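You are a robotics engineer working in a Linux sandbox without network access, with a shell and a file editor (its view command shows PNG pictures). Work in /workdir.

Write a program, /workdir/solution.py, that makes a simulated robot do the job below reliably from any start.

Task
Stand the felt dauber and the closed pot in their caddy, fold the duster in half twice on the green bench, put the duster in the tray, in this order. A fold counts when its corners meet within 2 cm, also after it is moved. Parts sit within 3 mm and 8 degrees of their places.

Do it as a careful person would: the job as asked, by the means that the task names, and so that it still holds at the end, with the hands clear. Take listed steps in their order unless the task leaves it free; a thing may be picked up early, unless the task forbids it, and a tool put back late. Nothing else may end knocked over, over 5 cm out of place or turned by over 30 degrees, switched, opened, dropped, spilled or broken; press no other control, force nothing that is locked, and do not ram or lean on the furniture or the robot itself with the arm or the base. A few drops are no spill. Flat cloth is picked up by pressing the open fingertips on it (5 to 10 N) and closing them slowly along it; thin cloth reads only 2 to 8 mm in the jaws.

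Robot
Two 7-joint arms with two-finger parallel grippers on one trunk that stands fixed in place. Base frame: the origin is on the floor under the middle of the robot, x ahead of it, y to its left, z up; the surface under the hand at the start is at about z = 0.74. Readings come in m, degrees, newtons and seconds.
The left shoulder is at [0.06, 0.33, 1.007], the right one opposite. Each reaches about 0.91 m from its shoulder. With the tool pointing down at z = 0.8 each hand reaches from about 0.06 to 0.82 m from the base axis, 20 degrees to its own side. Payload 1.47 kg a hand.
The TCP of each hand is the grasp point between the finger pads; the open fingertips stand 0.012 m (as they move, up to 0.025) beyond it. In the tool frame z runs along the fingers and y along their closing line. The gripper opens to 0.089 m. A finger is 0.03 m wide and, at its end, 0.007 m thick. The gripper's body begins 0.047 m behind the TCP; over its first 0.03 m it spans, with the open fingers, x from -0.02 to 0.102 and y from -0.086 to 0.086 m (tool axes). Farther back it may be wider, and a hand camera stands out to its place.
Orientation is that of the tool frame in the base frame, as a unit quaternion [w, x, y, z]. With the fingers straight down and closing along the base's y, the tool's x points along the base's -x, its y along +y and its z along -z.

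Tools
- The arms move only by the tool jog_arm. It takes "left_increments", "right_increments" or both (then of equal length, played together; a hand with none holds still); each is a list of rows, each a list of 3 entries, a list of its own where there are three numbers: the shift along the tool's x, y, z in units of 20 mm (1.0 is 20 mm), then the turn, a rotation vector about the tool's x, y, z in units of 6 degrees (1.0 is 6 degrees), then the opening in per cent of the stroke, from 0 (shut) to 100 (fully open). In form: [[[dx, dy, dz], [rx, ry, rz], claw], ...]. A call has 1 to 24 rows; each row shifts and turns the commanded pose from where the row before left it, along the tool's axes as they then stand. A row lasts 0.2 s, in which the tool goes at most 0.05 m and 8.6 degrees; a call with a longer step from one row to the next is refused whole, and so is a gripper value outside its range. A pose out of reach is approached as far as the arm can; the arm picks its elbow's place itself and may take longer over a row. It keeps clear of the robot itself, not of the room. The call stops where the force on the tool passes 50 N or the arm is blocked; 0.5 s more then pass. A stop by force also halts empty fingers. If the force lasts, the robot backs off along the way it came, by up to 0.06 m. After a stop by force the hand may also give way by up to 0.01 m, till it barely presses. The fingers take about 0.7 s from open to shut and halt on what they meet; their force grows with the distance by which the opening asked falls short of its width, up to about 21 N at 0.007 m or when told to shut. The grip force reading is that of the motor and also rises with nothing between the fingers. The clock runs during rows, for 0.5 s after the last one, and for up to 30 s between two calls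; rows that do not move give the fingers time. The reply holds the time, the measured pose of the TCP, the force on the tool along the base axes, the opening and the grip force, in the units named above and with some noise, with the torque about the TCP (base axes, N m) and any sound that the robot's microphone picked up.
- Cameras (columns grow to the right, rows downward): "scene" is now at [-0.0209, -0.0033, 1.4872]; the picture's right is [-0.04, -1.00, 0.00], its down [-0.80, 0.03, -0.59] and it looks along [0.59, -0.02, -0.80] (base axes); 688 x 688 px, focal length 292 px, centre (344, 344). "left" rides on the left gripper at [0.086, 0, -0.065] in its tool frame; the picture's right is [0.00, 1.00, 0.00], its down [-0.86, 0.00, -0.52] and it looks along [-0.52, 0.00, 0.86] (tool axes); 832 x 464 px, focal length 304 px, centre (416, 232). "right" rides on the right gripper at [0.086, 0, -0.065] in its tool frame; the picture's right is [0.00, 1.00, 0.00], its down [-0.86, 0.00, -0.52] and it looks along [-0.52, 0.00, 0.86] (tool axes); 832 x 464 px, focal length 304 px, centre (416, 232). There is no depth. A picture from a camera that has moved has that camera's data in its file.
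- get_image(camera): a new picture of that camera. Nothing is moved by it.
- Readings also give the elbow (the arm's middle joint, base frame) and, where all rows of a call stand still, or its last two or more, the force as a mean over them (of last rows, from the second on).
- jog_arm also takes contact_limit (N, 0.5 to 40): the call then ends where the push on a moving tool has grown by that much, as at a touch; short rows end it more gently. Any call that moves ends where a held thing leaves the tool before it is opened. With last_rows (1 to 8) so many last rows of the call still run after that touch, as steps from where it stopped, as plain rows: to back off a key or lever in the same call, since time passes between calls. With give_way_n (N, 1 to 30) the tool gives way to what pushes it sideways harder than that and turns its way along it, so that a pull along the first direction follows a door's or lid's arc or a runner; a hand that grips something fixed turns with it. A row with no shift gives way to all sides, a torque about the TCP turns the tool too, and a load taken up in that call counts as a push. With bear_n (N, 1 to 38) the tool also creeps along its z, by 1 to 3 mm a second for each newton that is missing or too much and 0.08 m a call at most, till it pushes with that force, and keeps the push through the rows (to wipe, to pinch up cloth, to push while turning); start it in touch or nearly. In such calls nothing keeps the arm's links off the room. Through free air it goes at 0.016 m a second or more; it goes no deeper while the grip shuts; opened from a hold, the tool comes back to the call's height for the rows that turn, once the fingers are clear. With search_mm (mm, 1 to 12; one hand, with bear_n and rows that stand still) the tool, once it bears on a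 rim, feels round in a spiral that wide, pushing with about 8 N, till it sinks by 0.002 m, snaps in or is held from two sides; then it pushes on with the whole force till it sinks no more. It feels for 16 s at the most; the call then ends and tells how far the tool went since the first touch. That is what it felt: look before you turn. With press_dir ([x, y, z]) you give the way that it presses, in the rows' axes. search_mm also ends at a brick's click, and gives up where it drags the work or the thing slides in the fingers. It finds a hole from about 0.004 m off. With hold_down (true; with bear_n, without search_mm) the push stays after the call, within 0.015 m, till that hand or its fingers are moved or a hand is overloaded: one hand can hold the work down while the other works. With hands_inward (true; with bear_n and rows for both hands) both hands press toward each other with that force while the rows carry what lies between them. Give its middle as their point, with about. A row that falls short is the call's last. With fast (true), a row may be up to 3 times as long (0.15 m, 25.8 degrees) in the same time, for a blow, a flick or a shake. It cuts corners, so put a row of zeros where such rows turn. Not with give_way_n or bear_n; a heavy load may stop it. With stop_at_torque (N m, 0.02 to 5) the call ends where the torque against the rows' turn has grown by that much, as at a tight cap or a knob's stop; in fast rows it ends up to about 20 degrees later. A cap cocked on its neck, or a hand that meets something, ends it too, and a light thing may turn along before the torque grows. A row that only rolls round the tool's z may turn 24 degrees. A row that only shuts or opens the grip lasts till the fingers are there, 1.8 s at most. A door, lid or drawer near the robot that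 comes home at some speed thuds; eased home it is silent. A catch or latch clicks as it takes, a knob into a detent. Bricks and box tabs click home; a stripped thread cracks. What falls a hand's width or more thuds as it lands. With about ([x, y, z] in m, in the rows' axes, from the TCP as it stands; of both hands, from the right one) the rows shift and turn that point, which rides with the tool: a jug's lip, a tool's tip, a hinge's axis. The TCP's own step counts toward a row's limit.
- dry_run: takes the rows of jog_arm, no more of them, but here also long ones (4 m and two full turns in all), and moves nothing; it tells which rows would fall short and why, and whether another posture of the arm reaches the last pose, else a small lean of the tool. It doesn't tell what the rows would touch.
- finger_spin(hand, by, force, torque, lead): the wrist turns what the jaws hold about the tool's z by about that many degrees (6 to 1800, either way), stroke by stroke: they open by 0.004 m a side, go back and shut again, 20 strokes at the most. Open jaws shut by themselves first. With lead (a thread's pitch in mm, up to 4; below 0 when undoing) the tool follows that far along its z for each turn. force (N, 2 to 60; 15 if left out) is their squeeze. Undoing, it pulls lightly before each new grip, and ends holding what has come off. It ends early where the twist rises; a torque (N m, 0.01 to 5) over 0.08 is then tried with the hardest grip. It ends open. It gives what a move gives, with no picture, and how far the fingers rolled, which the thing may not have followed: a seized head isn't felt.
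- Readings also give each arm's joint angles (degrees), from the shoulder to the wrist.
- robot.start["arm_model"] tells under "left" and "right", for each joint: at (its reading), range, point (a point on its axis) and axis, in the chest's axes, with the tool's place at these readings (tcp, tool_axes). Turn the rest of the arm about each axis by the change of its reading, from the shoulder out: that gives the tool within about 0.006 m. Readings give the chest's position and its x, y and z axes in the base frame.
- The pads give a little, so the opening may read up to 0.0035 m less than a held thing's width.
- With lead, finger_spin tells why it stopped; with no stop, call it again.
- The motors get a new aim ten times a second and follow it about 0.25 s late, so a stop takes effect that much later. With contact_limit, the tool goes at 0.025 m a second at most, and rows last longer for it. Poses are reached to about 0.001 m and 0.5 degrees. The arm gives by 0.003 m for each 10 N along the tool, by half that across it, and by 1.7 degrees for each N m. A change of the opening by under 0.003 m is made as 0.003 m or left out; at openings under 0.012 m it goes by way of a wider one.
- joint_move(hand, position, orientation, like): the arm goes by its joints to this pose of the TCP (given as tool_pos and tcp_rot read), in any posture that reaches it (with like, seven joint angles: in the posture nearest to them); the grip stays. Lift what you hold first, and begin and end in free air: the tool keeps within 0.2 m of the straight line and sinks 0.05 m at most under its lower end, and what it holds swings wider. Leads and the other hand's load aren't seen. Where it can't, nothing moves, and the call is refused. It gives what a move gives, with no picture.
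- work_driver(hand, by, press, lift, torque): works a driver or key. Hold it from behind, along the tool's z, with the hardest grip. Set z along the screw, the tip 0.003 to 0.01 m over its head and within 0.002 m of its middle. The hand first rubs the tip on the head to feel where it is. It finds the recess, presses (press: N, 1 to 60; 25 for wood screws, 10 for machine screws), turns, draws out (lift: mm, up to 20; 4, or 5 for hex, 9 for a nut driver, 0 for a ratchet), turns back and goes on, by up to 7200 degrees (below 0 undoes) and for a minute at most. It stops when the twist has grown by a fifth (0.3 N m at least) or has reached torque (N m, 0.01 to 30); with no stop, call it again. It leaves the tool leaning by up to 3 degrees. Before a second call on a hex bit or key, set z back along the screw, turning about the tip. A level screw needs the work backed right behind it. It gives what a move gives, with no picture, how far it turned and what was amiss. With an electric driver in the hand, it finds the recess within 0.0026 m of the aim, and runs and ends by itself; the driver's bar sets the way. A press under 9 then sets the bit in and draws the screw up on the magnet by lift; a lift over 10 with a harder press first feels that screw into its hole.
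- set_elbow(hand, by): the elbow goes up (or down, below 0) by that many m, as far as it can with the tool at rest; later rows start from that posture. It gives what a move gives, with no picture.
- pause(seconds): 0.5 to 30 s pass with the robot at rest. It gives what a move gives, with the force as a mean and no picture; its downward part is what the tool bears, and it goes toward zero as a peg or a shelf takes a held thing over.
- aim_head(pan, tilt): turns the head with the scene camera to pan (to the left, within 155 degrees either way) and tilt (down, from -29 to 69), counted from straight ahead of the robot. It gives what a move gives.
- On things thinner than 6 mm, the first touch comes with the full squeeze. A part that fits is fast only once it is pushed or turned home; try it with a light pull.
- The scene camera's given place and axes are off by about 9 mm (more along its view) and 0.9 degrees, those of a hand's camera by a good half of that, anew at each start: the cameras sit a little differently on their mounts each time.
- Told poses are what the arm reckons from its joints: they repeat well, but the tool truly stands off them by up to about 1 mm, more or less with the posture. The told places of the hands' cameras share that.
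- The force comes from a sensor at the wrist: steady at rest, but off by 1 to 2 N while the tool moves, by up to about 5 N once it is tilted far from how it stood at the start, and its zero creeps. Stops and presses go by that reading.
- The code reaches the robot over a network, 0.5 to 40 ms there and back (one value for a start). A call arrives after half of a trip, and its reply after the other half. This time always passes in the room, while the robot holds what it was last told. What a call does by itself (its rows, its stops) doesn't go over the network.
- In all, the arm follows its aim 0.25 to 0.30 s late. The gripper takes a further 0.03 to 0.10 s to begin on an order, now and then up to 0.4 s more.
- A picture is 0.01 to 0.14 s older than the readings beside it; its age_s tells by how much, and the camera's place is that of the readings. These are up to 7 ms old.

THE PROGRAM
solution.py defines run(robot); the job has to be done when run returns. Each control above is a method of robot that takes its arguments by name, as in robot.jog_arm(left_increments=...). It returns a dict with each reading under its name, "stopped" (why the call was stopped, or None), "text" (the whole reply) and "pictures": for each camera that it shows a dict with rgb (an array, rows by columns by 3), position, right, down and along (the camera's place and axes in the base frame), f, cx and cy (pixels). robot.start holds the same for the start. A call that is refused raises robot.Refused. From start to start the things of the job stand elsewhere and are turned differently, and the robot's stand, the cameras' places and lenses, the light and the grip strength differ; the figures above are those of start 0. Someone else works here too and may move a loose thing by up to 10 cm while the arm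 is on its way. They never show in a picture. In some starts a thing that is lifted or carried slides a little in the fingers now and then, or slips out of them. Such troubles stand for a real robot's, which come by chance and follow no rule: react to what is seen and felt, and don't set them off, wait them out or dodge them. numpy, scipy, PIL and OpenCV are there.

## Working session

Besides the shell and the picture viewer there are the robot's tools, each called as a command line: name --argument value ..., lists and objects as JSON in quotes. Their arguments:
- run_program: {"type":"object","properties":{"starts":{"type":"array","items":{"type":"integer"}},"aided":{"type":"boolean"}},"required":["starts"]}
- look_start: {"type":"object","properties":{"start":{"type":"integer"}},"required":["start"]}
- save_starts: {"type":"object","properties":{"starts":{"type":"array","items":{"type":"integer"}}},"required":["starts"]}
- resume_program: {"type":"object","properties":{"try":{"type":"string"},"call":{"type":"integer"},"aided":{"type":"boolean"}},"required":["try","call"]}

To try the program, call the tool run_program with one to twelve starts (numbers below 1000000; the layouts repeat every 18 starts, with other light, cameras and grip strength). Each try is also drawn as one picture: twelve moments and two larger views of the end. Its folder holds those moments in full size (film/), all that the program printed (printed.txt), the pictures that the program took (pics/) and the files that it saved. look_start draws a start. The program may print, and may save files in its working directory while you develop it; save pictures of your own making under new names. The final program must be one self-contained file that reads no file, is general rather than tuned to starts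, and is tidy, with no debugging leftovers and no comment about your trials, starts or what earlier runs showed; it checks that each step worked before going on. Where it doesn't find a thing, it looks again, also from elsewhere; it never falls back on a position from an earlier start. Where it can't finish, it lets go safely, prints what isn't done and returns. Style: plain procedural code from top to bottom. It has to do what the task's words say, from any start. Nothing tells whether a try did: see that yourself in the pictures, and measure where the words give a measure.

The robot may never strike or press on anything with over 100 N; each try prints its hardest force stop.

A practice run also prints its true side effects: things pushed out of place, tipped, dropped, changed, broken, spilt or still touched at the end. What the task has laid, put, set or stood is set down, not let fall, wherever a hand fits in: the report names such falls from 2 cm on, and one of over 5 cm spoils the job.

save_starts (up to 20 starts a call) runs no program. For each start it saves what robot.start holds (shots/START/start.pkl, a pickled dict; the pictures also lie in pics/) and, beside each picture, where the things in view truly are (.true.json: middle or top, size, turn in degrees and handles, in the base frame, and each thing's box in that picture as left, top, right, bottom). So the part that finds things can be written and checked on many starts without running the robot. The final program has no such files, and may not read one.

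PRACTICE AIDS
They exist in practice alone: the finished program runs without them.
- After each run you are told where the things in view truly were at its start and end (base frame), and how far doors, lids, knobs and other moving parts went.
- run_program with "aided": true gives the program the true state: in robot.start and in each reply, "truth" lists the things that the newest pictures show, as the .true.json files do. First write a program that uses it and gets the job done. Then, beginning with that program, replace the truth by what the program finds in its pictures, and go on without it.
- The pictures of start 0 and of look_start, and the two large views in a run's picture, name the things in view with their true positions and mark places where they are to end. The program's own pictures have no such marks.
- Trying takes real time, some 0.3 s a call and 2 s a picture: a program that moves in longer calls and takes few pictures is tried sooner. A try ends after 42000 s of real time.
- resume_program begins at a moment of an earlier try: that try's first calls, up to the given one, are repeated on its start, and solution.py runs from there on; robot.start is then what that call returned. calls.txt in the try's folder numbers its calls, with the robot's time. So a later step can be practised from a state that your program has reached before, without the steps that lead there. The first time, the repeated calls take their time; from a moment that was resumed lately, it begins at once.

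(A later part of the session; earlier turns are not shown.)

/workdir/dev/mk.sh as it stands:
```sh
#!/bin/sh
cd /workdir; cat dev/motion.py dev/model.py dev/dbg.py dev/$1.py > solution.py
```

```bash
cd /workdir/src; wc -l *.py; cat d_cloth.py
```

```text
  219 a_motion.py
  224 b_sight.py
  145 c_parts.py
  657 d_cloth.py
  113 e.py
   54 e_main.py
  106 z_dev.py
 1518 total


# ---------------------------------------------------------------- seeing the duster

EDGE = 0.31   # the duster's side
BLUR = 0.004  # by how much cloth looks wider than it is
MEET = 0.019  # how near the corners have to be seen to each other
ROUND = 600   # seconds that it takes to spread and fold the duster anew


def area(outline):
    return np.sum(outline[:, 0] * np.roll(outline[:, 1], -1) - outline[:, 1] * np.roll(outline[:, 0], -1)) / 2


def cover(outline):
    return area(outline) / EDGE ** 2


def mark_out():
    """Finds the middle of the free patch of bench between its left edge and the rigid things."""
    near, left = S['corner']
    right = others()[:, 1].max() + 0.005
    S['patch'] = np.array([max(near + 0.025, 0.32) + EDGE / 2, min((left + right) / 2, right + 0.19, left - 0.165)])


def trace_duster(view, centre, z):
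    """The duster's outline at height z, as points 1 mm apart that run anticlockwise, or None."""
    colour, grid = chart(view, view['colour'], centre, 0.35, z, 0.001)
    (near, left), x, y = S['corner'], grid[..., 0], grid[..., 1]
    green = (x > near + 0.01) & (y < left - 0.01) & (y > others()[:, 1].max() + 0.01)
    yellow = np.where(green, colour[..., 0] - colour[..., 1] > 0.42, colour[..., 1] < -0.33) & (y < left + 0.06)
    yellow = cv2.morphologyEx(yellow.astype(np.uint8), cv2.MORPH_OPEN, np.ones((3, 3), np.uint8))
    contours = [c for c in cv2.findContours(yellow, cv2.RETR_EXTERNAL, cv2.CHAIN_APPROX_NONE)[0] if cv2.contourArea(c) > 5000]
    if not contours:
        return None
    columns, rows = max(contours, key=cv2.contourArea)[:, 0].T
    points = gaussian_filter1d(grid[rows, columns, :2], 1.5, axis=0, mode='wrap')
    run = np.r_[0, np.cumsum(length(np.diff(points, axis=0)))]
    points = np.stack([np.interp(np.arange(0, run[-1], 0.001), run, axis) for axis in points.T], 1)
    return points if area(points) > 0 else points[::-1]


def see_duster(centre, z=1.12):
    """Looks for the duster, first round centre, till all of it is in view. Its outline, or None."""
    spots = [S['patch'], AT['tray'][:2], AT['caddy'][:2]]
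    for _ in range(5):
        hand = 'left' if centre[1] > S['patch'][1] - 0.15 else 'right'
        park(OTHER[hand])
        hover(hand, centre + [0, 0.4 * (z - 0.895)], z, 180 * SIDE[hand] + 90, 100)
        view = S['view'] = look(hand)
        outline = trace_duster(view, centre, BENCH + (0.01 if length(centre - AT['tray'][:2]) < 0.05 else 0.002))
        if outline is None:
            centre, spots, z = spots[0], spots[1:] + spots[:1], 1.12
            continue
        rows = project(view, np.c_[outline, np.full(len(outline), BENCH)])[:, 1]
        if 3 < rows.min() and rows.max() < 320:
            break
        centre, z = (outline.min(0) + outline.max(0)) / 2 + [0, 0.03 if rows.min() <= 3 else -0.03], 1.12
    return outline


def vertices(outline):
    """The outline's sharp points: their numbers, the angles there and the directions that halve them."""
    ahead, behind = (bearing((np.roll(outline, k, 0) - outline).T) for k in (-25, 25))
    angle = (behind - ahead) % 360
    sharp = np.flatnonzero((angle == minimum_filter1d(angle, 41, mode='wrap')) & (angle < 150))
    return [(i, angle[i], heading(ahead[i] + angle[i] / 2)) for i in sharp]


def cramped(spot):
    return length(others()[:, :2] - spot).min() < 0.035


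def by_hand(a, b):
    """Two spots in the order left hand, right hand."""
    return (a, b) if heading(60) @ (a - b) > 0 else (b, a)


def nearer_hand(spot):
    return min(SIDE, key=lambda hand: length(spot - shoulder(hand)[:2]))


def strain(hand, spot, line=None):
    """By how many degrees the hand has to lean to reach a spot on the bench."""
    return length(leaned(hand, pose_of(hand, spot, BENCH + TIP, 0, (0, 0)), line)[4:6])


def best_edge(outline, inward=None):
    """The two vertices, in anticlockwise order, that look most like the ends of one of the duster's edges, or None.

    If a direction is given, the duster has to lie on that side of the edge.
    """
    choices = [(12, None)]
    points = [v for v in vertices(outline) if not cramped(outline[v[0]] + 0.03 * v[2])]
    for a in points:
        for b in points:
            ends, chord = outline[[a[0], b[0]]], outline[b[0]] - outline[a[0]]
            if 0.17 < length(chord) < EDGE + 0.05 and (inward is None or left_of(unit(chord)) @ inward > 0.8):
                between = np.roll(outline, -a[0], 0)[:(b[0] - a[0]) % len(outline)]
                bulge = abs((between - ends[0]) @ left_of(unit(chord))).max()
                flaw = abs(length(chord) - EDGE) / 0.03 + (abs(a[1] - 92) + abs(b[1] - 92)) / 30 + bulge / 0.02
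                flaw += sum(map(strain, SIDE, by_hand(*ends))) / 8 - 0.7 * left_of(unit(chord)) @ S['hem']
                flaw += 1.5 * sum(length(ends - tried).max() < 0.04 for tried in S['in vain'])
                choices.append((flaw, (a, b)))
    return min(choices, key=lambda choice: choice[0])[1]


def sides_of(outline):
    """The middles of the four sides of a duster that lies as a rectangle, anticlockwise, and how far its outline strays from them."""
    box = cv2.boxPoints(cv2.minAreaRect((outline * 1000).astype(np.float32))).astype(float) / 1000
    box = box if area(box) > 0 else box[::-1]
    middles, stray = [], 0
    for a, b in zip(box, np.roll(box, -1, 0)):
        along, inward = (outline - (a + b) / 2) @ unit(b - a), (outline - a) @ left_of(unit(b - a))
        side = (abs(along) < 0.35 * length(b - a)) & (inward < np.ptp(inward) / 2)
        middles.append((a + b) / 2 + np.median(inward[side]) * left_of(unit(b - a)))
        stray = max(stray, np.ptp(inward[side]))
    return np.array(middles), stray


def side_facing(outline, way):
    """The middle of the side that faces this way, and the direction from there into the duster."""
    middles = sides_of(outline)[0]
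    side = np.argmax(middles @ way)
    return middles[side], unit(middles[side - 2] - middles[side])


def lies_as(outline, measures, slack, stray=1):
    """True if the outline is a rectangle of these measures (short, long) within the slack, with sides that stray no farther."""
    middles, strays = sides_of(outline)
    return strays < stray and (abs(np.sort(length(middles[:2] - middles[2:])) - BLUR - measures) < slack).all()


def is_strip(outline):
    """True if the duster lies folded once, with its edges together."""
    leeway = min(S['leeway'], 0.008)
    return outline is not None and lies_as(outline, (EDGE / 2, EDGE), (0.009 + leeway / 2, 0.015 + leeway), 0.018 + leeway)


def is_square(outline):
    """True if the duster lies folded twice, even if its layers have shifted."""
    return outline is not None and lies_as(outline, (EDGE / 2 - 0.005, EDGE / 2 + 0.008), 0.022)


def closed_corner(outline):
    """The corner where the two creases meet, and the direction in which it points."""
    outward = -unit(side_facing(outline, S['crease'])[1] + side_facing(outline, -left_of(S['crease']))[1])
    middle = sides_of(outline)[0].mean(0)
    return middle + outward * ((outline - middle) @ outward).max(), outward


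def layer_edges(light):
    """Where a map shows fine lines that are dark toward its first rows, as the edges of layers are."""
    rows, columns = np.mgrid[-12:13, -12:13]
    strongest = 0
    for c, s in heading(np.arange(-75, 76, 10)).T:
        across, along = rows * c + columns * s, columns * c - rows * s
        fine, broad = (across * np.exp(-(across / blur) ** 2 / 2 - (along / 6) ** 2 / 2) / blur ** 3 for blur in (1.2, 4))
        strongest = np.maximum(strongest, cv2.filter2D(light, -1, (fine - broad) / (fine - broad)[across > 0].clip(0).sum()))
    return (strongest > 0.03).astype(np.float32)


def stagger(outline):
    """Looks closely at the open corner of the folded duster. The way from the top layer's corner to the outermost one.

    The view is slanted as far as the tray's wall allows. The top layer ends as far out as a wedge can be pushed
    from the duster's middle without meeting an edge.
    """
    closed, inward = closed_corner(outline)
    corner = 2 * sides_of(outline)[0].mean(0) - closed
    hand, in_tray = nearer_hand(corner), from_tray(outline) < 0.15
    ahead = np.interp(from_tray(corner), [0.075, 0.092], [-0.015, 0.06]) if in_tray else -0.015
    park(OTHER[hand])
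    hover(hand, corner + ahead * inward, 0.83, nearest(bearing(inward), 180 * SIDE[hand]), 100, 10 * inward)
    view = look(hand)
    depth, aside = np.mgrid[-0.025:0.065:0.0005, -0.05:0.05:0.0005]
    spots = corner + depth[..., None] * inward + aside[..., None] * left_of(inward)
    pixels = project(view, np.dstack([spots, np.full(depth.shape, BENCH + (0.011 if in_tray else 0.006))]))
    edges = layer_edges(cv2.remap(view['colour'][..., 2].astype(np.float32), pixels.astype(np.float32), None, cv2.INTER_LINEAR))
    ways = heading(bearing(inward) + np.array([-45, -30, 0, 30, 45]))
    edges[(spots @ ways < (outline @ ways).min(0) - 0.003).any(-1)] = 1
    rows, columns = np.mgrid[0:61, -50:51]
    met = cv2.filter2D(edges, -1, (abs(columns) <= 0.65 * rows).astype(np.float32), anchor=(50, 0), borderType=cv2.BORDER_CONSTANT)
    regions = cv2.connectedComponents((met < 12).astype(np.uint8))[1]
    top = spots[regions == regions[-1, 100]][0] - 0.003 * inward
    return max(outline[np.argmin(outline @ ways[:, 1:-1], 0)] - top, key=length)


def is_smooth(outline):
    """True if the last overview shows no dark folds in the middle of the folded duster."""
    middles = sides_of(outline)[0]
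    light, grid = chart(S['view'], S['view']['colour'][..., 2], middles.mean(0), 0.09, BENCH + 0.006, 0.001)
    inner = (abs((grid[..., :2] - middles.mean(0)) @ np.array([unit(a) for a in middles[:2] - middles[2:]]).T) < 0.05).all(-1)
    return np.sum(inner & (cv2.GaussianBlur(light, (0, 0), 4) - cv2.GaussianBlur(light, (0, 0), 1) > 0.07)) < 200


def corner_gap(outline):
    """How far apart the corners of the duster are, if it lies folded twice. A top half that is too long shows in its measures."""
    if is_square(outline) and lies_as(outline, (EDGE / 2, EDGE / 2 + 0.006), 0.012, 0.024) and is_smooth(outline):
        return length(stagger(outline))
    return EDGE


def from_tray(points):
    """How far these points reach from the tray's middle toward any of its walls."""
    return abs((points - AT['tray'][:2]) @ heading(AT['tray'][3] + np.array([0, 90]))).max()


# ---------------------------------------------------------------- touching the duster

def has_cloth(hand):
    return 0.0008 <= width(hand) < 0.03


def share(gap):
    return gap / STROKE * 100


def tips_at(hand, spot, height, lean=(0, 0), yaw=None, grip=None, line=None):
    """The pose that has the shut fingertips at this height over a spot."""
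    pose = pose_of(hand, spot, BENCH + height + TIP, yaw, lean, grip)
    pose[:3] = np.r_[spot, BENCH + height] - TIP * frame(leaned(hand, pose, line))[:, 2]
    return leaned(hand, pose, line)


def level_lean(hand, spot, along):
    """The lean that reaches a spot and keeps fingers level that are apart along a direction; none, if that takes too much."""
    lean = leaned(hand, pose_of(hand, spot, 0.86, 0, (0, 0)), left_of(along))[4:6]
    return lean if length(lean) < 22 else np.zeros(2)


def straddle(hand, spot, along, gap):
    """Brings the fingers over a spot, level with each other and a gap apart along a direction."""
    park(OTHER[hand])
    yaw = nearest(bearing(along) + 90, 180 * SIDE[hand], 180)
    return hover(hand, spot, 0.85, yaw, share(gap), level_lean(hand, spot, along))


def touch(hands):
    """Lowers the fingertips till they touch. Gives the loads that were felt just before."""
    travel({hand: [pose_of(hand, z=BENCH + 0.055)] for hand in hands}, rest=2)
    idle = [load(hand) for hand in hands]
    for hand in hands:
        move(hand, z=BENCH + 0.008, step=0.005, contact_limit=3)
    return idle


def gather(hands, force):
    """Presses the fingertips on the cloth and shuts them along it."""
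    parts = np.r_[1, 1, 1, np.linspace(1, 0, 8), 0, 0]
    play({hand: [pose_of(hand, grip=AIM[hand][6] * part) for part in parts] for hand in hands}, bear_n=force)


def pinch(hands, force=8):
    """Comes down on the cloth and gathers it, again where the fingers stay empty. True if each hand has it."""
    start = {hand: pose_of(hand, z=BENCH + 0.055) for hand in hands}
    for _ in range(2):
        travel({hand: [pose_of(hand, z=BENCH + 0.055), start[hand]] for hand in hands})
        touch(hands)
        gather(hands, force)
        hands = [hand for hand in hands if not has_cloth(hand)]
        if not hands:
            return True
        force = 10
    return False


def pinch_edge(hand, edge, inward, depth, most):
    """Pins all layers with one finger and pushes their edge up to it with the other.

    A bunch thicker than most lies crosswise and is gripped anew. True if the hand has a good hold.
    """
    span, tilt = depth + 0.007, 1.5
    if not straddle(hand, edge + inward * (depth - span / 2), inward, span):
        return False
    roll = AIM[hand][4:6].copy()
    move(hand, lean=roll + tilt * inward)
    idle = touch([hand])[0]
    for _ in range(3):
        play({hand: [pose_of(hand, lean=roll + tilt * inward)] * 5}, bear_n=10)
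        force, torque = load(hand) - idle
        uneven = -(torque[:2] @ left_of(inward) + 0.02 * force[:2] @ inward) / max(force[2], 5) / (span + 0.007) - 0.05
        if abs(uneven) < 0.15:
            break
        tilt += 1.6 * np.clip(uneven, -0.5, 0.5)
    pinned = AIM[hand][:2] + inward * span / 2

    def drawn_to(gaps):
        return {hand: [pose_of(hand, pinned - inward * gap / 2, lean=roll + tilt * span / max(gap, 0.02) * inward, grip=share(gap)) for gap in gaps]}

    play(drawn_to(np.r_[np.linspace(span, 0, 9)[1:], 0, 0]), bear_n=10)
    for force in (4, 3):
        if width(hand) > most:
            play(drawn_to([0.02, 0.02]), bear_n=10)
            play(drawn_to([0.012, 0.006, 0, 0, 0]), bear_n=force)
    if has_cloth(hand) and width(hand) < most + 0.002:
        return True
    release([hand], share(span))
    return False


def brush(hand, pinned, way):
    """Pins the cloth with one finger and strokes it with the other, which opens what is folded back on top."""
    if straddle(hand, pinned + 0.003 * way, way, 0.006):
        touch([hand])
        play({hand: [AIM[hand]] * 4}, bear_n=8)
        start = AIM[hand].copy()
        for gaps in (np.linspace(0.006, 0.084, 14), (0.084, 0.084)):
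            if play({hand: [pose_of(hand, start[:2] + (gap / 2 - 0.003) * way, grip=share(gap)) for gap in gaps]}, bear_n=8):
                break
    rise(hand, 0.86)


def release(hands, opening=30):
    """Opens the fingers where they are and lifts them clear."""
    travel({hand: [pose_of(hand, grip=opening)] for hand in hands}, rest=1)
    for hand in hands:
        rise(hand, 0.86)
< truncated lines 327-376 >
...h, or None if a hand has lost it."""
    travel({hand: [pose_of(hand, (AIM[hand][0], S['patch'][1] + side * 0.2))] for hand, side in SIDE.items()}, 0.005, contact_limit=2.5)
    return length((pos('left') - pos('right'))[:2]) - 0.007 if all(map(has_cloth, SIDE)) else None


# ---------------------------------------------------------------- spreading the duster

def shake_out(outline):
    """Lifts the duster by a single layer, so that it falls open, and lays it on the patch."""
    points = sorted(vertices(outline), key=lambda v: v[1])
    spots = [outline[i] + (0.03 if angle < 70 else 0.055) * halving for i, angle, halving in points]
    spots = sorted([spot for spot in spots if not cramped(spot)] or [outline.mean(0)],
                   key=lambda spot: sum(length(spot - tried).min() < 0.03 for tried in S['in vain']))[:3]
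    for spot in spots:
        S['in vain'].append(np.array([spot]))
        hand = nearer_hand(spot)
        if straddle(hand, spot, left_of(unit(spot - shoulder(hand)[:2])), 0.04) and pinch([hand], 6) and (width(hand) < 0.005 or spot is spots[-1]):
            rise(hand, 1.15)
            return drape(hand, S['patch'] - [0.11, 0], heading(180))
        release([hand])


def spread(outline, a, b, top_only, over):
    """Takes the duster by two vertices, stretches it in the air and draws it down on the patch, turned over if that is asked.

    The edge that was held lands pointing forward, with a pleat behind it.
    """
    inward = left_of(unit(outline[b[0]] - outline[a[0]]))
    deep, opening, force = (0.013, 45, 6) if top_only else (0.005, 55, 8) if cover(outline) < 0.5 else (0.026, 45, 8)
    if not (hover_pair(*[outline[i] + 0.029 * halving + deep * inward for i, _, halving in (a, b)], opening) and pinch(SIDE, force)):
        return release(SIDE)
    way = heading(0 if (inward @ left_of(heading(pair_turn())) > 0) != over else 180)
    end = np.array([0.615 if way[0] > 0 else np.clip(S['corner'][0] + 0.15, 0.44, 0.48), S['patch'][1]])
    span = lift_pair(0.82, end - 0.26 * way, 1.06) and stretch()
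    slope, landing = ([(end + s * way, z, 90, 0) for s, z in steps] for steps in (
        ((-0.27, 1.04), (-0.24, 0.99), (-0.12, 0.895)), ((-0.01, 0.815), (0.008, 0.81), (0, 0.774))))
    if not (span and carry_pair(slope, span) and carry_pair(landing, span, 0.018, 25 * way)):
        return abandon()
    for _ in range(2):
        if carry_pair([(end + s * way, z, 90, 25) for s, z in ((0, 0.775), (0, 0.775), (0, 0.775), (-0.025, 0.825))], span, 0.02, 25 * way):
            break
    release(SIDE, 25)
    S['hem'] = way


def tug(outline, way):
    """Slides the duster by the very edge that faces this way, which draws out pleats, and a hem under the opposite edge."""
    middle, inward = side_facing(outline, way)
    along, depth = (outline - middle) @ left_of(inward), (outline - middle) @ inward
    spots = [middle + aside * left_of(inward) + (0.005 + depth[(abs(along - aside) < 0.012) & (depth < 0.1)].max(initial=-0.02)) * inward
             for aside in (-0.1, 0.1)]
    middle = np.mean(spots, 0)
    end = np.array([np.clip(middle[0] + 0.13 * way[0], max(S['corner'][0] + 0.015, 0.3), 0.76), S['patch'][1]])
    if (end - middle) @ way > 0.02 and hover_pair(*spots, 0):
        touch(SIDE)
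        carry_pair([(middle, None, pair_turn(), 0)] * 2 + [(end, None, 90, 0)], step=0.018, bear_n=3)
        travel({hand: [pose_of(hand, z=BENCH + 0.045)] for hand in SIDE})
        release(SIDE, 45)


def ears(outline):
    """The corners of the open duster that are blunt or missing: the way each should point, its depth and whether it is turned up.

    A corner that is turned up shows a dark fold in the last overview, and one that is tucked under does not.
    """
    middles, found = sides_of(outline)[0], []
    inward = left_of(heading(bearing((np.roll(outline, -4, 0) - np.roll(outline, 4, 0)).T))).T
    border = outline + np.arange(0.003, 0.012, 0.002)[:, None, None] * inward
    light = sample(S['view']['colour'], project(S['view'], np.insert(border, 2, BENCH + 0.002, 2)))[..., 2]
    for corner in middles + np.roll(middles, 1, 0) - middles.mean(0):
        way = unit(corner - middles.mean(0))
        short = (corner - outline) @ way
        if short.min() > 0.017 or np.ptp(outline[short < short.min() + 0.006] @ left_of(way)) > 0.028:
            found.append((way, short.min(), np.median(light) - light[:, short < short.min() + 0.015].min() > 0.26 + 12 * S['leeway']))
    return found


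def is_flat(outline):
    """True if the duster lies open. Given leeway, small corners may be tucked under in a half that the first fold can open them in."""
    leeway, found = S['leeway'], ears(outline)
    return (cover(outline) > 0.975 - 3 * leeway and lies_as(outline, EDGE, 0.011 + leeway, 0.02 + leeway)
            and all(leeway and depth < 0.022 + leeway and not turned_up for _, depth, turned_up in found)
            and any(all(way @ heading(half) > 0 for way, _, _ in found) for half in (90, 180)))


def draw_out(outline):
    """Tugs a duster that is nearly open to and fro, for as long as that helps. Its outline, or None."""
    for sense, least in ((1, 0.72), (-1, 0.84), (1, 0.88)):
        if outline is None or is_flat(outline) or cover(outline) < least:
            break
        tug(outline, sense * S['hem'])
        outline = see_duster(S['patch'])
    return outline


def lay_flat(outline):
    """Works on the duster till it lies flat and open. Its outline, or None.

    It is turned over where a corner stands up or a hem stays tucked under. Each round that leaves a flaw gives more leeway.
    """
    S['hem'], S['in vain'], fails, stuck = np.zeros(2), [], 0, 0
    while outline is not None and not is_flat(outline) and time_left() > 0:
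        before, edge = outline, best_edge(outline)
        if not edge or fails == 3 or from_tray(outline) < 0.15:
            shake_out(outline)
            outline, fails = see_duster(S['patch']), 0
            continue
        over = (stuck >= 2 and cover(outline) > 0.74) or (cover(outline) > 0.97 and any(ear[2] for ear in ears(outline)))
        spread(outline, *edge, top_only=fails > 0 and cover(outline) < 0.6, over=over)
        outline = see_duster(S['patch'])
        if outline is None:
            break
        fails = fails + 1 if cover(outline) < min(cover(before) + 0.1, 0.7) else 0
        if length(outline.mean(0) - before.mean(0)) < 0.02:
            S['in vain'].append(before[[edge[0][0], edge[1][0]]])
        if over:
            stuck = 0
        elif S['hem'].any():
            outline = draw_out(outline)
            if outline is not None and not is_flat(outline) and (cover(outline) > 0.9 or sides_of(outline)[1] < 0.02):
                stuck, S['leeway'] = stuck + 1, S['leeway'] + 0.003
    return outline if outline is not None and is_flat(outline) else None


# ---------------------------------------------------------------- folding the duster

def fold_sheet(outline):
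    """Lifts the flat duster along a middle line, so that the halves hang together, and lays it down as a strip.

    Tucked corners are put in the half that lands below, where they fall open.
    """
    middles = sides_of(outline)[0]
    lines = [by_hand(a + 0.018 * unit(b - a), b + 0.018 * unit(a - b)) for a, b in zip(middles[:2], middles[2:])]
    flaws = [sum(map(strain, SIDE, (a, b))) - 6 * abs(unit(a - b)[0]) + 30 * sum(ear[0] @ left_of(b - a) > 0 for ear in ears(outline))
             for a, b in lines]
    for line in np.array(lines)[np.argsort(flaws)]:
        if hover_pair(*line, 50):
            break
        park('right')
    else:
        return
    if not pinch(SIDE):
        return release(SIDE)
    way = heading(180)
    end = S['patch'] + 0.14 * way
    span = lift_pair(0.925, end - 0.28 * way, 0.925) and stretch()
    slope = ((-0.27, 0.905), (-0.17, 0.88), (-0.12, 0.85), (-0.06, 0.8), (-0.02, 0.775), (0, 0.772))
    if not (span and carry_pair([(end + s * way, z, 90, 0) for s, z in slope], span, 0.02)):
        return abandon()
    for _ in range(2):
        if carry_pair([(end + s * way, z, 90, 20) for s, z in ((0, 0.772), (0, 0.776), (0.04, 0.782), (0.04, 0.86))], step=0.02):
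            break
    S['hem'] = np.zeros(2)


def fold_strip(outline, depth, aside):
    """Takes both layers at this depth from the strip's right end and carries them over in an arc to its left end.

    They land a little toward the open edges, since the tow into the tray shifts them the other way.
    """
    middles = sides_of(outline)[0]
    start, goal = sorted(middles[np.argmax(length(middles[:2] - middles[2:]))::2], key=lambda middle: middle[1])
    way = unit(goal - start)
    start, S['crease'] = start + aside * left_of(way), -way
    if not pinch_edge('left', start, way, depth, 0.0078):
        return brush('left', start + 0.08 * way, -way)
    radius, way = length(goal - start) / 2 - 0.007 - depth, heading(bearing(way) - 0.8)
    arc = [(radius * (1 - np.cos(a)), radius * np.sin(a), np.interp(a, [1.05, 2.6], [0, 30]), 0) for a in np.radians(np.r_[15:151:15, 162, 172])]
    off = [(2 * radius, 0.014, 30, 25)] * 3 + [(2 * radius + 0.025, 0.053, 30, 25), (2 * radius + 0.025, 0.078, 0, 25)]
    arc, off = ([tips_at('left', start + (depth + s) * way, height + 0.002, -lean * way, grip=grip) for s, height, lean, grip in steps] for steps in (arc, off))
    if travel({'left': arc}, 0.02) and not travel({'left': off}, 0.02):
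        travel({'left': off[2:]}, 0.02)
    release(['left'])


def pat(outline):
    """Brushes the open side of the folded duster, which the grip has bent up, outward and presses it down."""
    edge, inward = side_facing(outline, -S['crease'])
    for aside in (0, 0.055):
        spot = edge + aside * left_of(inward)
        if straddle('left', spot + 0.075 * inward, left_of(inward), 0):
            travel({'left': [tips_at('left', spot + s * inward, height) for s, height in ((0.075, 0.018), (0.02, 0.012))]}, 0.015)
            move('left', z=BENCH + 0.008, step=0.005, contact_limit=3)
            play({'left': [AIM['left']] * 6}, bear_n=15)
    rise('left', 0.86)


def iron(outline):
    """Strokes the upper half of the folded duster away from the last crease."""
    edge, inward = side_facing(outline, -S['crease'])
    for aside in (0, 0.055):
        brush('left', edge + aside * left_of(inward) + 0.095 * inward, -inward)


def fold_duster():
    """Spreads the duster and folds it twice, starting over where a step has gone wrong. Its outline when folded, or None."""
    outline, S['leeway'] = see_duster(S['patch']), 0
    while (outline := lay_flat(outline)) is not None:
        fold_sheet(outline)
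        outline = see_duster(S['patch'])
        if not is_strip(outline):
            continue
        for depth, aside in ((0.042, 0), (0.047, -0.008), (0.039, 0.008)):
            if is_strip(outline):
                fold_strip(outline, depth, aside)
                outline = see_duster(S['patch'] + [-0.06, 0.08], 0.97)
        for smooth, limit in ((pat, 0.013), (iron, MEET)):
            if is_square(outline):
                smooth(outline)
                outline = see_duster(outline.mean(0), 0.97)
                if corner_gap(outline) < limit:
                    return outline
        if is_square(outline) and time_left() < ROUND:
            return outline
    return None


# ---------------------------------------------------------------- the duster into the tray

def tow_path(start, outward, slant, run_in):
    """Spots and directions for a hand that tows the duster like a trailer, at a slant, into the tray's far right corner."""
    across = nearest(AT['tray'][3], -90, 90)
    way = heading(across + slant)
    first, last = start - 0.12 * outward, AT['tray'][:2] + 0.083 * heading(across + 0.75 * slant - 2) - 0.12 * way
    axle = BPoly(np.array([first, first + 0.05 * outward, last - run_in * way, last - run_in / 2 * way, last])[:, None], [0, 1])
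    t = np.linspace(0, 1, 25) ** 1.5
    ways = axle(t, 1) / length(axle(t, 1))[:, None]
    return axle(t) + 0.12 * ways, ways


def toil(path):
    """How poor a tow is: for coming over the rim askew to the tray's diagonal and for passing close to the caddy."""
    spots, ways = path
    room = min(length(spots - 0.068 * ways - seat_of(name)[:2]).min() for name in ('pot', 'dauber'))
    askew = abs(nearest(bearing(ways.T) - AT['tray'][3] - 45, 0, 90))
    return np.interp([-0.1, -0.05, 0], -length(spots - spots[-1]), askew).mean() + 1000 * max(0.135 - room, 0)


def take_corner(outline):
    """Grips the folded duster by its closed corner, anew where the jaws hold too few layers. The way it points, or None."""
    for depth, least in ((0.05, 0.0027), (0.056, 0.0027), (0.06, 0)):
        corner, outward = closed_corner(outline)
        if pinch_edge('right', corner, -outward, depth, 0.02) and width('right') > least:
            return outward
        release(['right'], 45)
        outline = see_duster(outline.mean(0), 0.97)
        if not is_square(outline):
            break
    return None


def draw_in(outward):
    """Tows the duster, which is held by the corner that points outward, low over the rim into the tray and lets go."""
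    spots, ways = min((tow_path(AIM['right'][:2], outward, slant, run_in)
                       for slant in (25, 30, 35, 40, 45) for run_in in np.arange(0.14, 0.27, 0.02)), key=toil)
    yaws = AIM['right'][3] + nearest(bearing(ways.T) - bearing(outward), 0)
    heights = np.minimum(np.interp(length(spots - spots[-1]), [0, 0.04, 0.1], [0.022, 0.045, 0.06]), 0.015 + 0.3 * length(spots - spots[0]))
    if travel({'right': [tips_at('right', spot, height, yaw=yaw) for spot, height, yaw in zip(spots, heights, yaws)]}, 0.015):
        for s, height, grip in ((0, 0.022, 25), (0.004, 0.036, 30), (0.03, 0.045, 40)):
            travel({'right': [tips_at('right', spots[-1] + s * ways[-1], height, grip=grip)]}, 0.015, rest=2)
    release(['right'], 40)
    S['crease'] = heading(bearing(ways[-1]) + 40)


def see_in_tray():
    """Looks at the duster in the tray and finds the tray anew. The duster's outline, or None."""
    outline = see_duster(AT['tray'][:2], 0.97)
    tray = find(S['view'], 'tray', AT['tray'], 0.05)
    if tray is None:
        survey(['tray'])
    else:
        AT['tray'] = tray
    return outline


def lay_in_tray(outline):
    """Brings the folded duster into the tray and strokes out ripples. True if it is seen there with its corners together."""
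    outward = take_corner(outline)
    if outward is None:
        return False
    draw_in(outward)
    outline = see_in_tray()
    gap = corner_gap(outline)
    for limit, ahead in ((0.015, 0.05), (MEET, 0.005)):
        if gap > limit and is_square(outline):
            outward = closed_corner(outline)[1]
            brush('right', sides_of(outline)[0].mean(0) + ahead * outward, -outward)
            outline = see_in_tray()
            gap = corner_gap(outline)
    return gap < MEET and from_tray(outline) < 0.135
```

```bash
cd /workdir/src; sed -n 322,380p d_cloth.py; cat e_main.py; cat mk.sh; cat ../dev/b9.py
```

```text
    """Lowers cloth that hangs from one hand along a slope, so that it trails behind the hand, and lets go."""
    steps = ((-0.2, AIM[hand][2]), (-0.12, min(AIM[hand][2], 0.92)), (0, BENCH + 0.035))
    for _ in range(2):
        if travel({hand: [leaned(hand, pose_of(hand, end + s * way, z, lean=(0, 0))) for s, z in steps]}, 0.025) or not has_cloth(hand):
            break
    release([hand])
    S['hem'] = np.zeros(2)


def abandon():
    """After a grip is lost: lays down on the patch what a hand still holds."""
    keeper = next((hand for hand in SIDE if has_cloth(hand) and AIM[hand][2] > 0.8), None)
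    release([hand for hand in SIDE if hand != keeper])
    if keeper:
        park(OTHER[keeper])
        drape(keeper, S['patch'] - [0.11, 0], heading(180))


def pair_turn():
    return nearest(bearing(AIM['left'] - AIM['right']), 60)


def hover_pair(a, b, opening):
    """Brings the hands over two spots, with their fingers closing across the line between them. True if they got there."""
    a, b = by_hand(a, b)
    turn = nearest(bearing(a - b), 60)
    leans = [level_lean(hand, spot, heading(turn + 90)) for hand, spot in zip(SIDE, (a, b))]
    return (hover('left', a, 0.85, turn + 180, opening, leans[0]) and hover('right', b - [0, 0.15], 0.85, turn - 180, opening)
            and hover('right', b, 0.85, AIM['right'][3], lean=leans[1]))


def carry_pair(steps, span=None, step=0.025, lean=(0, 0), **options):
    """Moves both hands as one through steps of (middle, z, turn, opening); a z of None keeps the height. True if they got through."""
    span, now = span or length((AIM['left'] - AIM['right'])[:2]), pair_turn()
    return travel({hand: [leaned(hand, pose_of(hand, middle + side * span / 2 * heading(turn), z, AIM[hand][3] + turn - now, lean, grip))
                          for middle, z, turn, grip in steps] for hand, side in SIDE.items()}, step, **options)


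def lift_pair(first, spot, z):
    """Lifts the cloth to the first height, then on to z over a spot, with the hands side by side."""
    middle, turn = (AIM['left'] + AIM['right'])[:2] / 2, pair_turn()
    steps = [(middle + t * (spot - middle), first + (z - first) * min(1.5 * t, 1), turn + t * (90 - turn), 0) for t in np.linspace(0, 1, 7)]
    return carry_pair(steps + steps[-1:] * 3) and all(map(has_cloth, SIDE))


def stretch():
    """Draws the hands apart till the cloth between them is taut. The span to go on with, or None if a hand has lost it."""
    travel({hand: [pose_of(hand, (AIM[hand][0], S['patch'][1] + side * 0.2))] for hand, side in SIDE.items()}, 0.005, contact_limit=2.5)
    return length((pos('left') - pos('right'))[:2]) - 0.007 if all(map(has_cloth, SIDE)) else None


# ---------------------------------------------------------------- spreading the duster

def shake_out(outline):
    """Lifts the duster by a single layer, so that it falls open, and lays it on the patch."""
    points = sorted(vertices(outline), key=lambda v: v[1])
    spots = [outline[i] + (0.03 if angle < 70 else 0.055) * halving for i, angle, halving in points]
    spots = sorted([spot for spot in spots if not cramped(spot)] or [outline.mean(0)],
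                   key=lambda spot: sum(length(spot - tried).min() < 0.03 for tried in S['in vain']))[:3]


# ---------------------------------------------------------------- the job

def begin(robot):
    S.update(robot=robot, reply=robot.start, model=robot.start['arm_model'], chest=np.array(robot.start['chest position']))
    AT.clear()
    for hand, side in SIDE.items():
        picture = robot.start['pictures'][hand]['rgb']
        S[hand + ' mount'], S[hand + ' green'] = find_mount(picture), bench_colour(picture)
        yaw = bearing(pos(hand) - shoulder(hand)) + side * (robot.start[hand + '_joint angles'][6] + 170)
        AIM[hand] = np.array([0, 0, 0, yaw, 0, 0, 100.])
        AIM[hand] = measured(hand)


def do_job():
    """Does the steps in their order. Gives what is not done, or None."""
    hover('left', (0.42, 0.42), 1.08, 270)
    S['corner'] = find_bench(look('left'))
    if not survey(['caddy', 'dauber', 'pot', 'lid', 'tray']):
        return 'nothing is put away, since the caddy, the tray or one of the parts was not found'
    for name in ('dauber', 'pot', 'lid'):
        if not stow(name):
            return f'the {name} is not in its place, and the steps after that are left'
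    while time_left() > ROUND:
        survey(['tray'])
        mark_out()
        outline = fold_duster()
        if outline is None:
            return 'the duster is not folded and not in the tray'
        if lay_in_tray(outline):
            return next((f'the {name} has left its place' for name in ('dauber', 'lid') if not stow(name)), None)
    return 'the duster is not seen to lie in the tray with its corners together'


def set_down(hand):
    """Lowers what the hand still holds till it bears, and lets go."""
    AIM[hand] = measured(hand)
    if 0.0008 < width(hand) < 0.06 and S['reply'][hand + '_grip_force'] > 3:
        move(hand, z=BENCH + TIP + 0.005, grip=0, step=0.005, contact_limit=4)
    release([hand], 100)


def run(robot):
    begin(robot)
    try:
        left_over = do_job()
    except robot.Refused as refusal:
        left_over = f'the job was broken off, since the robot refused a move ({refusal})'
        for hand in SIDE:
            set_down(hand)
    for hand in SIDE:
        park(hand)
    print(f'Not done: {left_over}.' if left_over else 'Done.')
#!/bin/sh
cd /workdir/src
if [ "$1" = final ]; then cat [a-e]_*.py > ../solution.py; else cat [a-e]_*.py z_*.py $1 > ../solution.py; fi
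python3 -m pyflakes ../solution.py 2>/dev/null || python3 -m py_compile ../solution.py
_lf = lay_flat
def lay_flat(o):
    if S.get('lifted') or S['reply']['time'] > 680: raise Over
    return _lf(o)
_sd = see_duster
def see_duster(*a):
    if S['reply']['time'] > 760 and not S.get('folded'): raise Over
    return _sd(*a)
_fs = fold_strip
def fold_strip(o, *d):
    S['folded'] = 1; S['n'] = 0; log('STRIP', gaps().split(' top')[0])
    return _fs(o, *d)
_pat = pat
def pat(o):
    log('BEFORE', rel()); return _pat(o)
def rel():
    C = np.array(TRUE['duster']['own_corners']); C = C[np.argsort(C[:, 2])] if 'order' not in S else C[S['order']]
    return gaps().split(' top')[0] + ' ' + ''.join(mm([(c - C[0])[:2] @ left_of(S['crease']), (c - C[0])[:2] @ -S['crease'], (c - C[0])[2]]) for c in C[1:])
_cm = corner_gap
def corner_gap(o):
    S['n'] += 1; log('CHECK', rel()); g = _cm(o)
    if g > MEET and S['n'] == 2 and is_square(o) and from_tray(o) > 0.15: log('FORCED'); return 0
    return g
_li = lay_in_tray
def lay_in_tray(o):
    S['lifted'] = 1; S['order'] = np.argsort(np.array(TRUE['duster']['own_corners'])[:, 2]); S['n'] = 5
    return _li(o)
hook('fold_sheet', lambda r, o: log('EARS', [(round(bearing(w)), round(1000 * d), bool(u)) for w, d, u in ears(o)], S['leeway']))
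_dj = do_job
def do_job():
    try: return _dj()
    except Over: return 'time'
```

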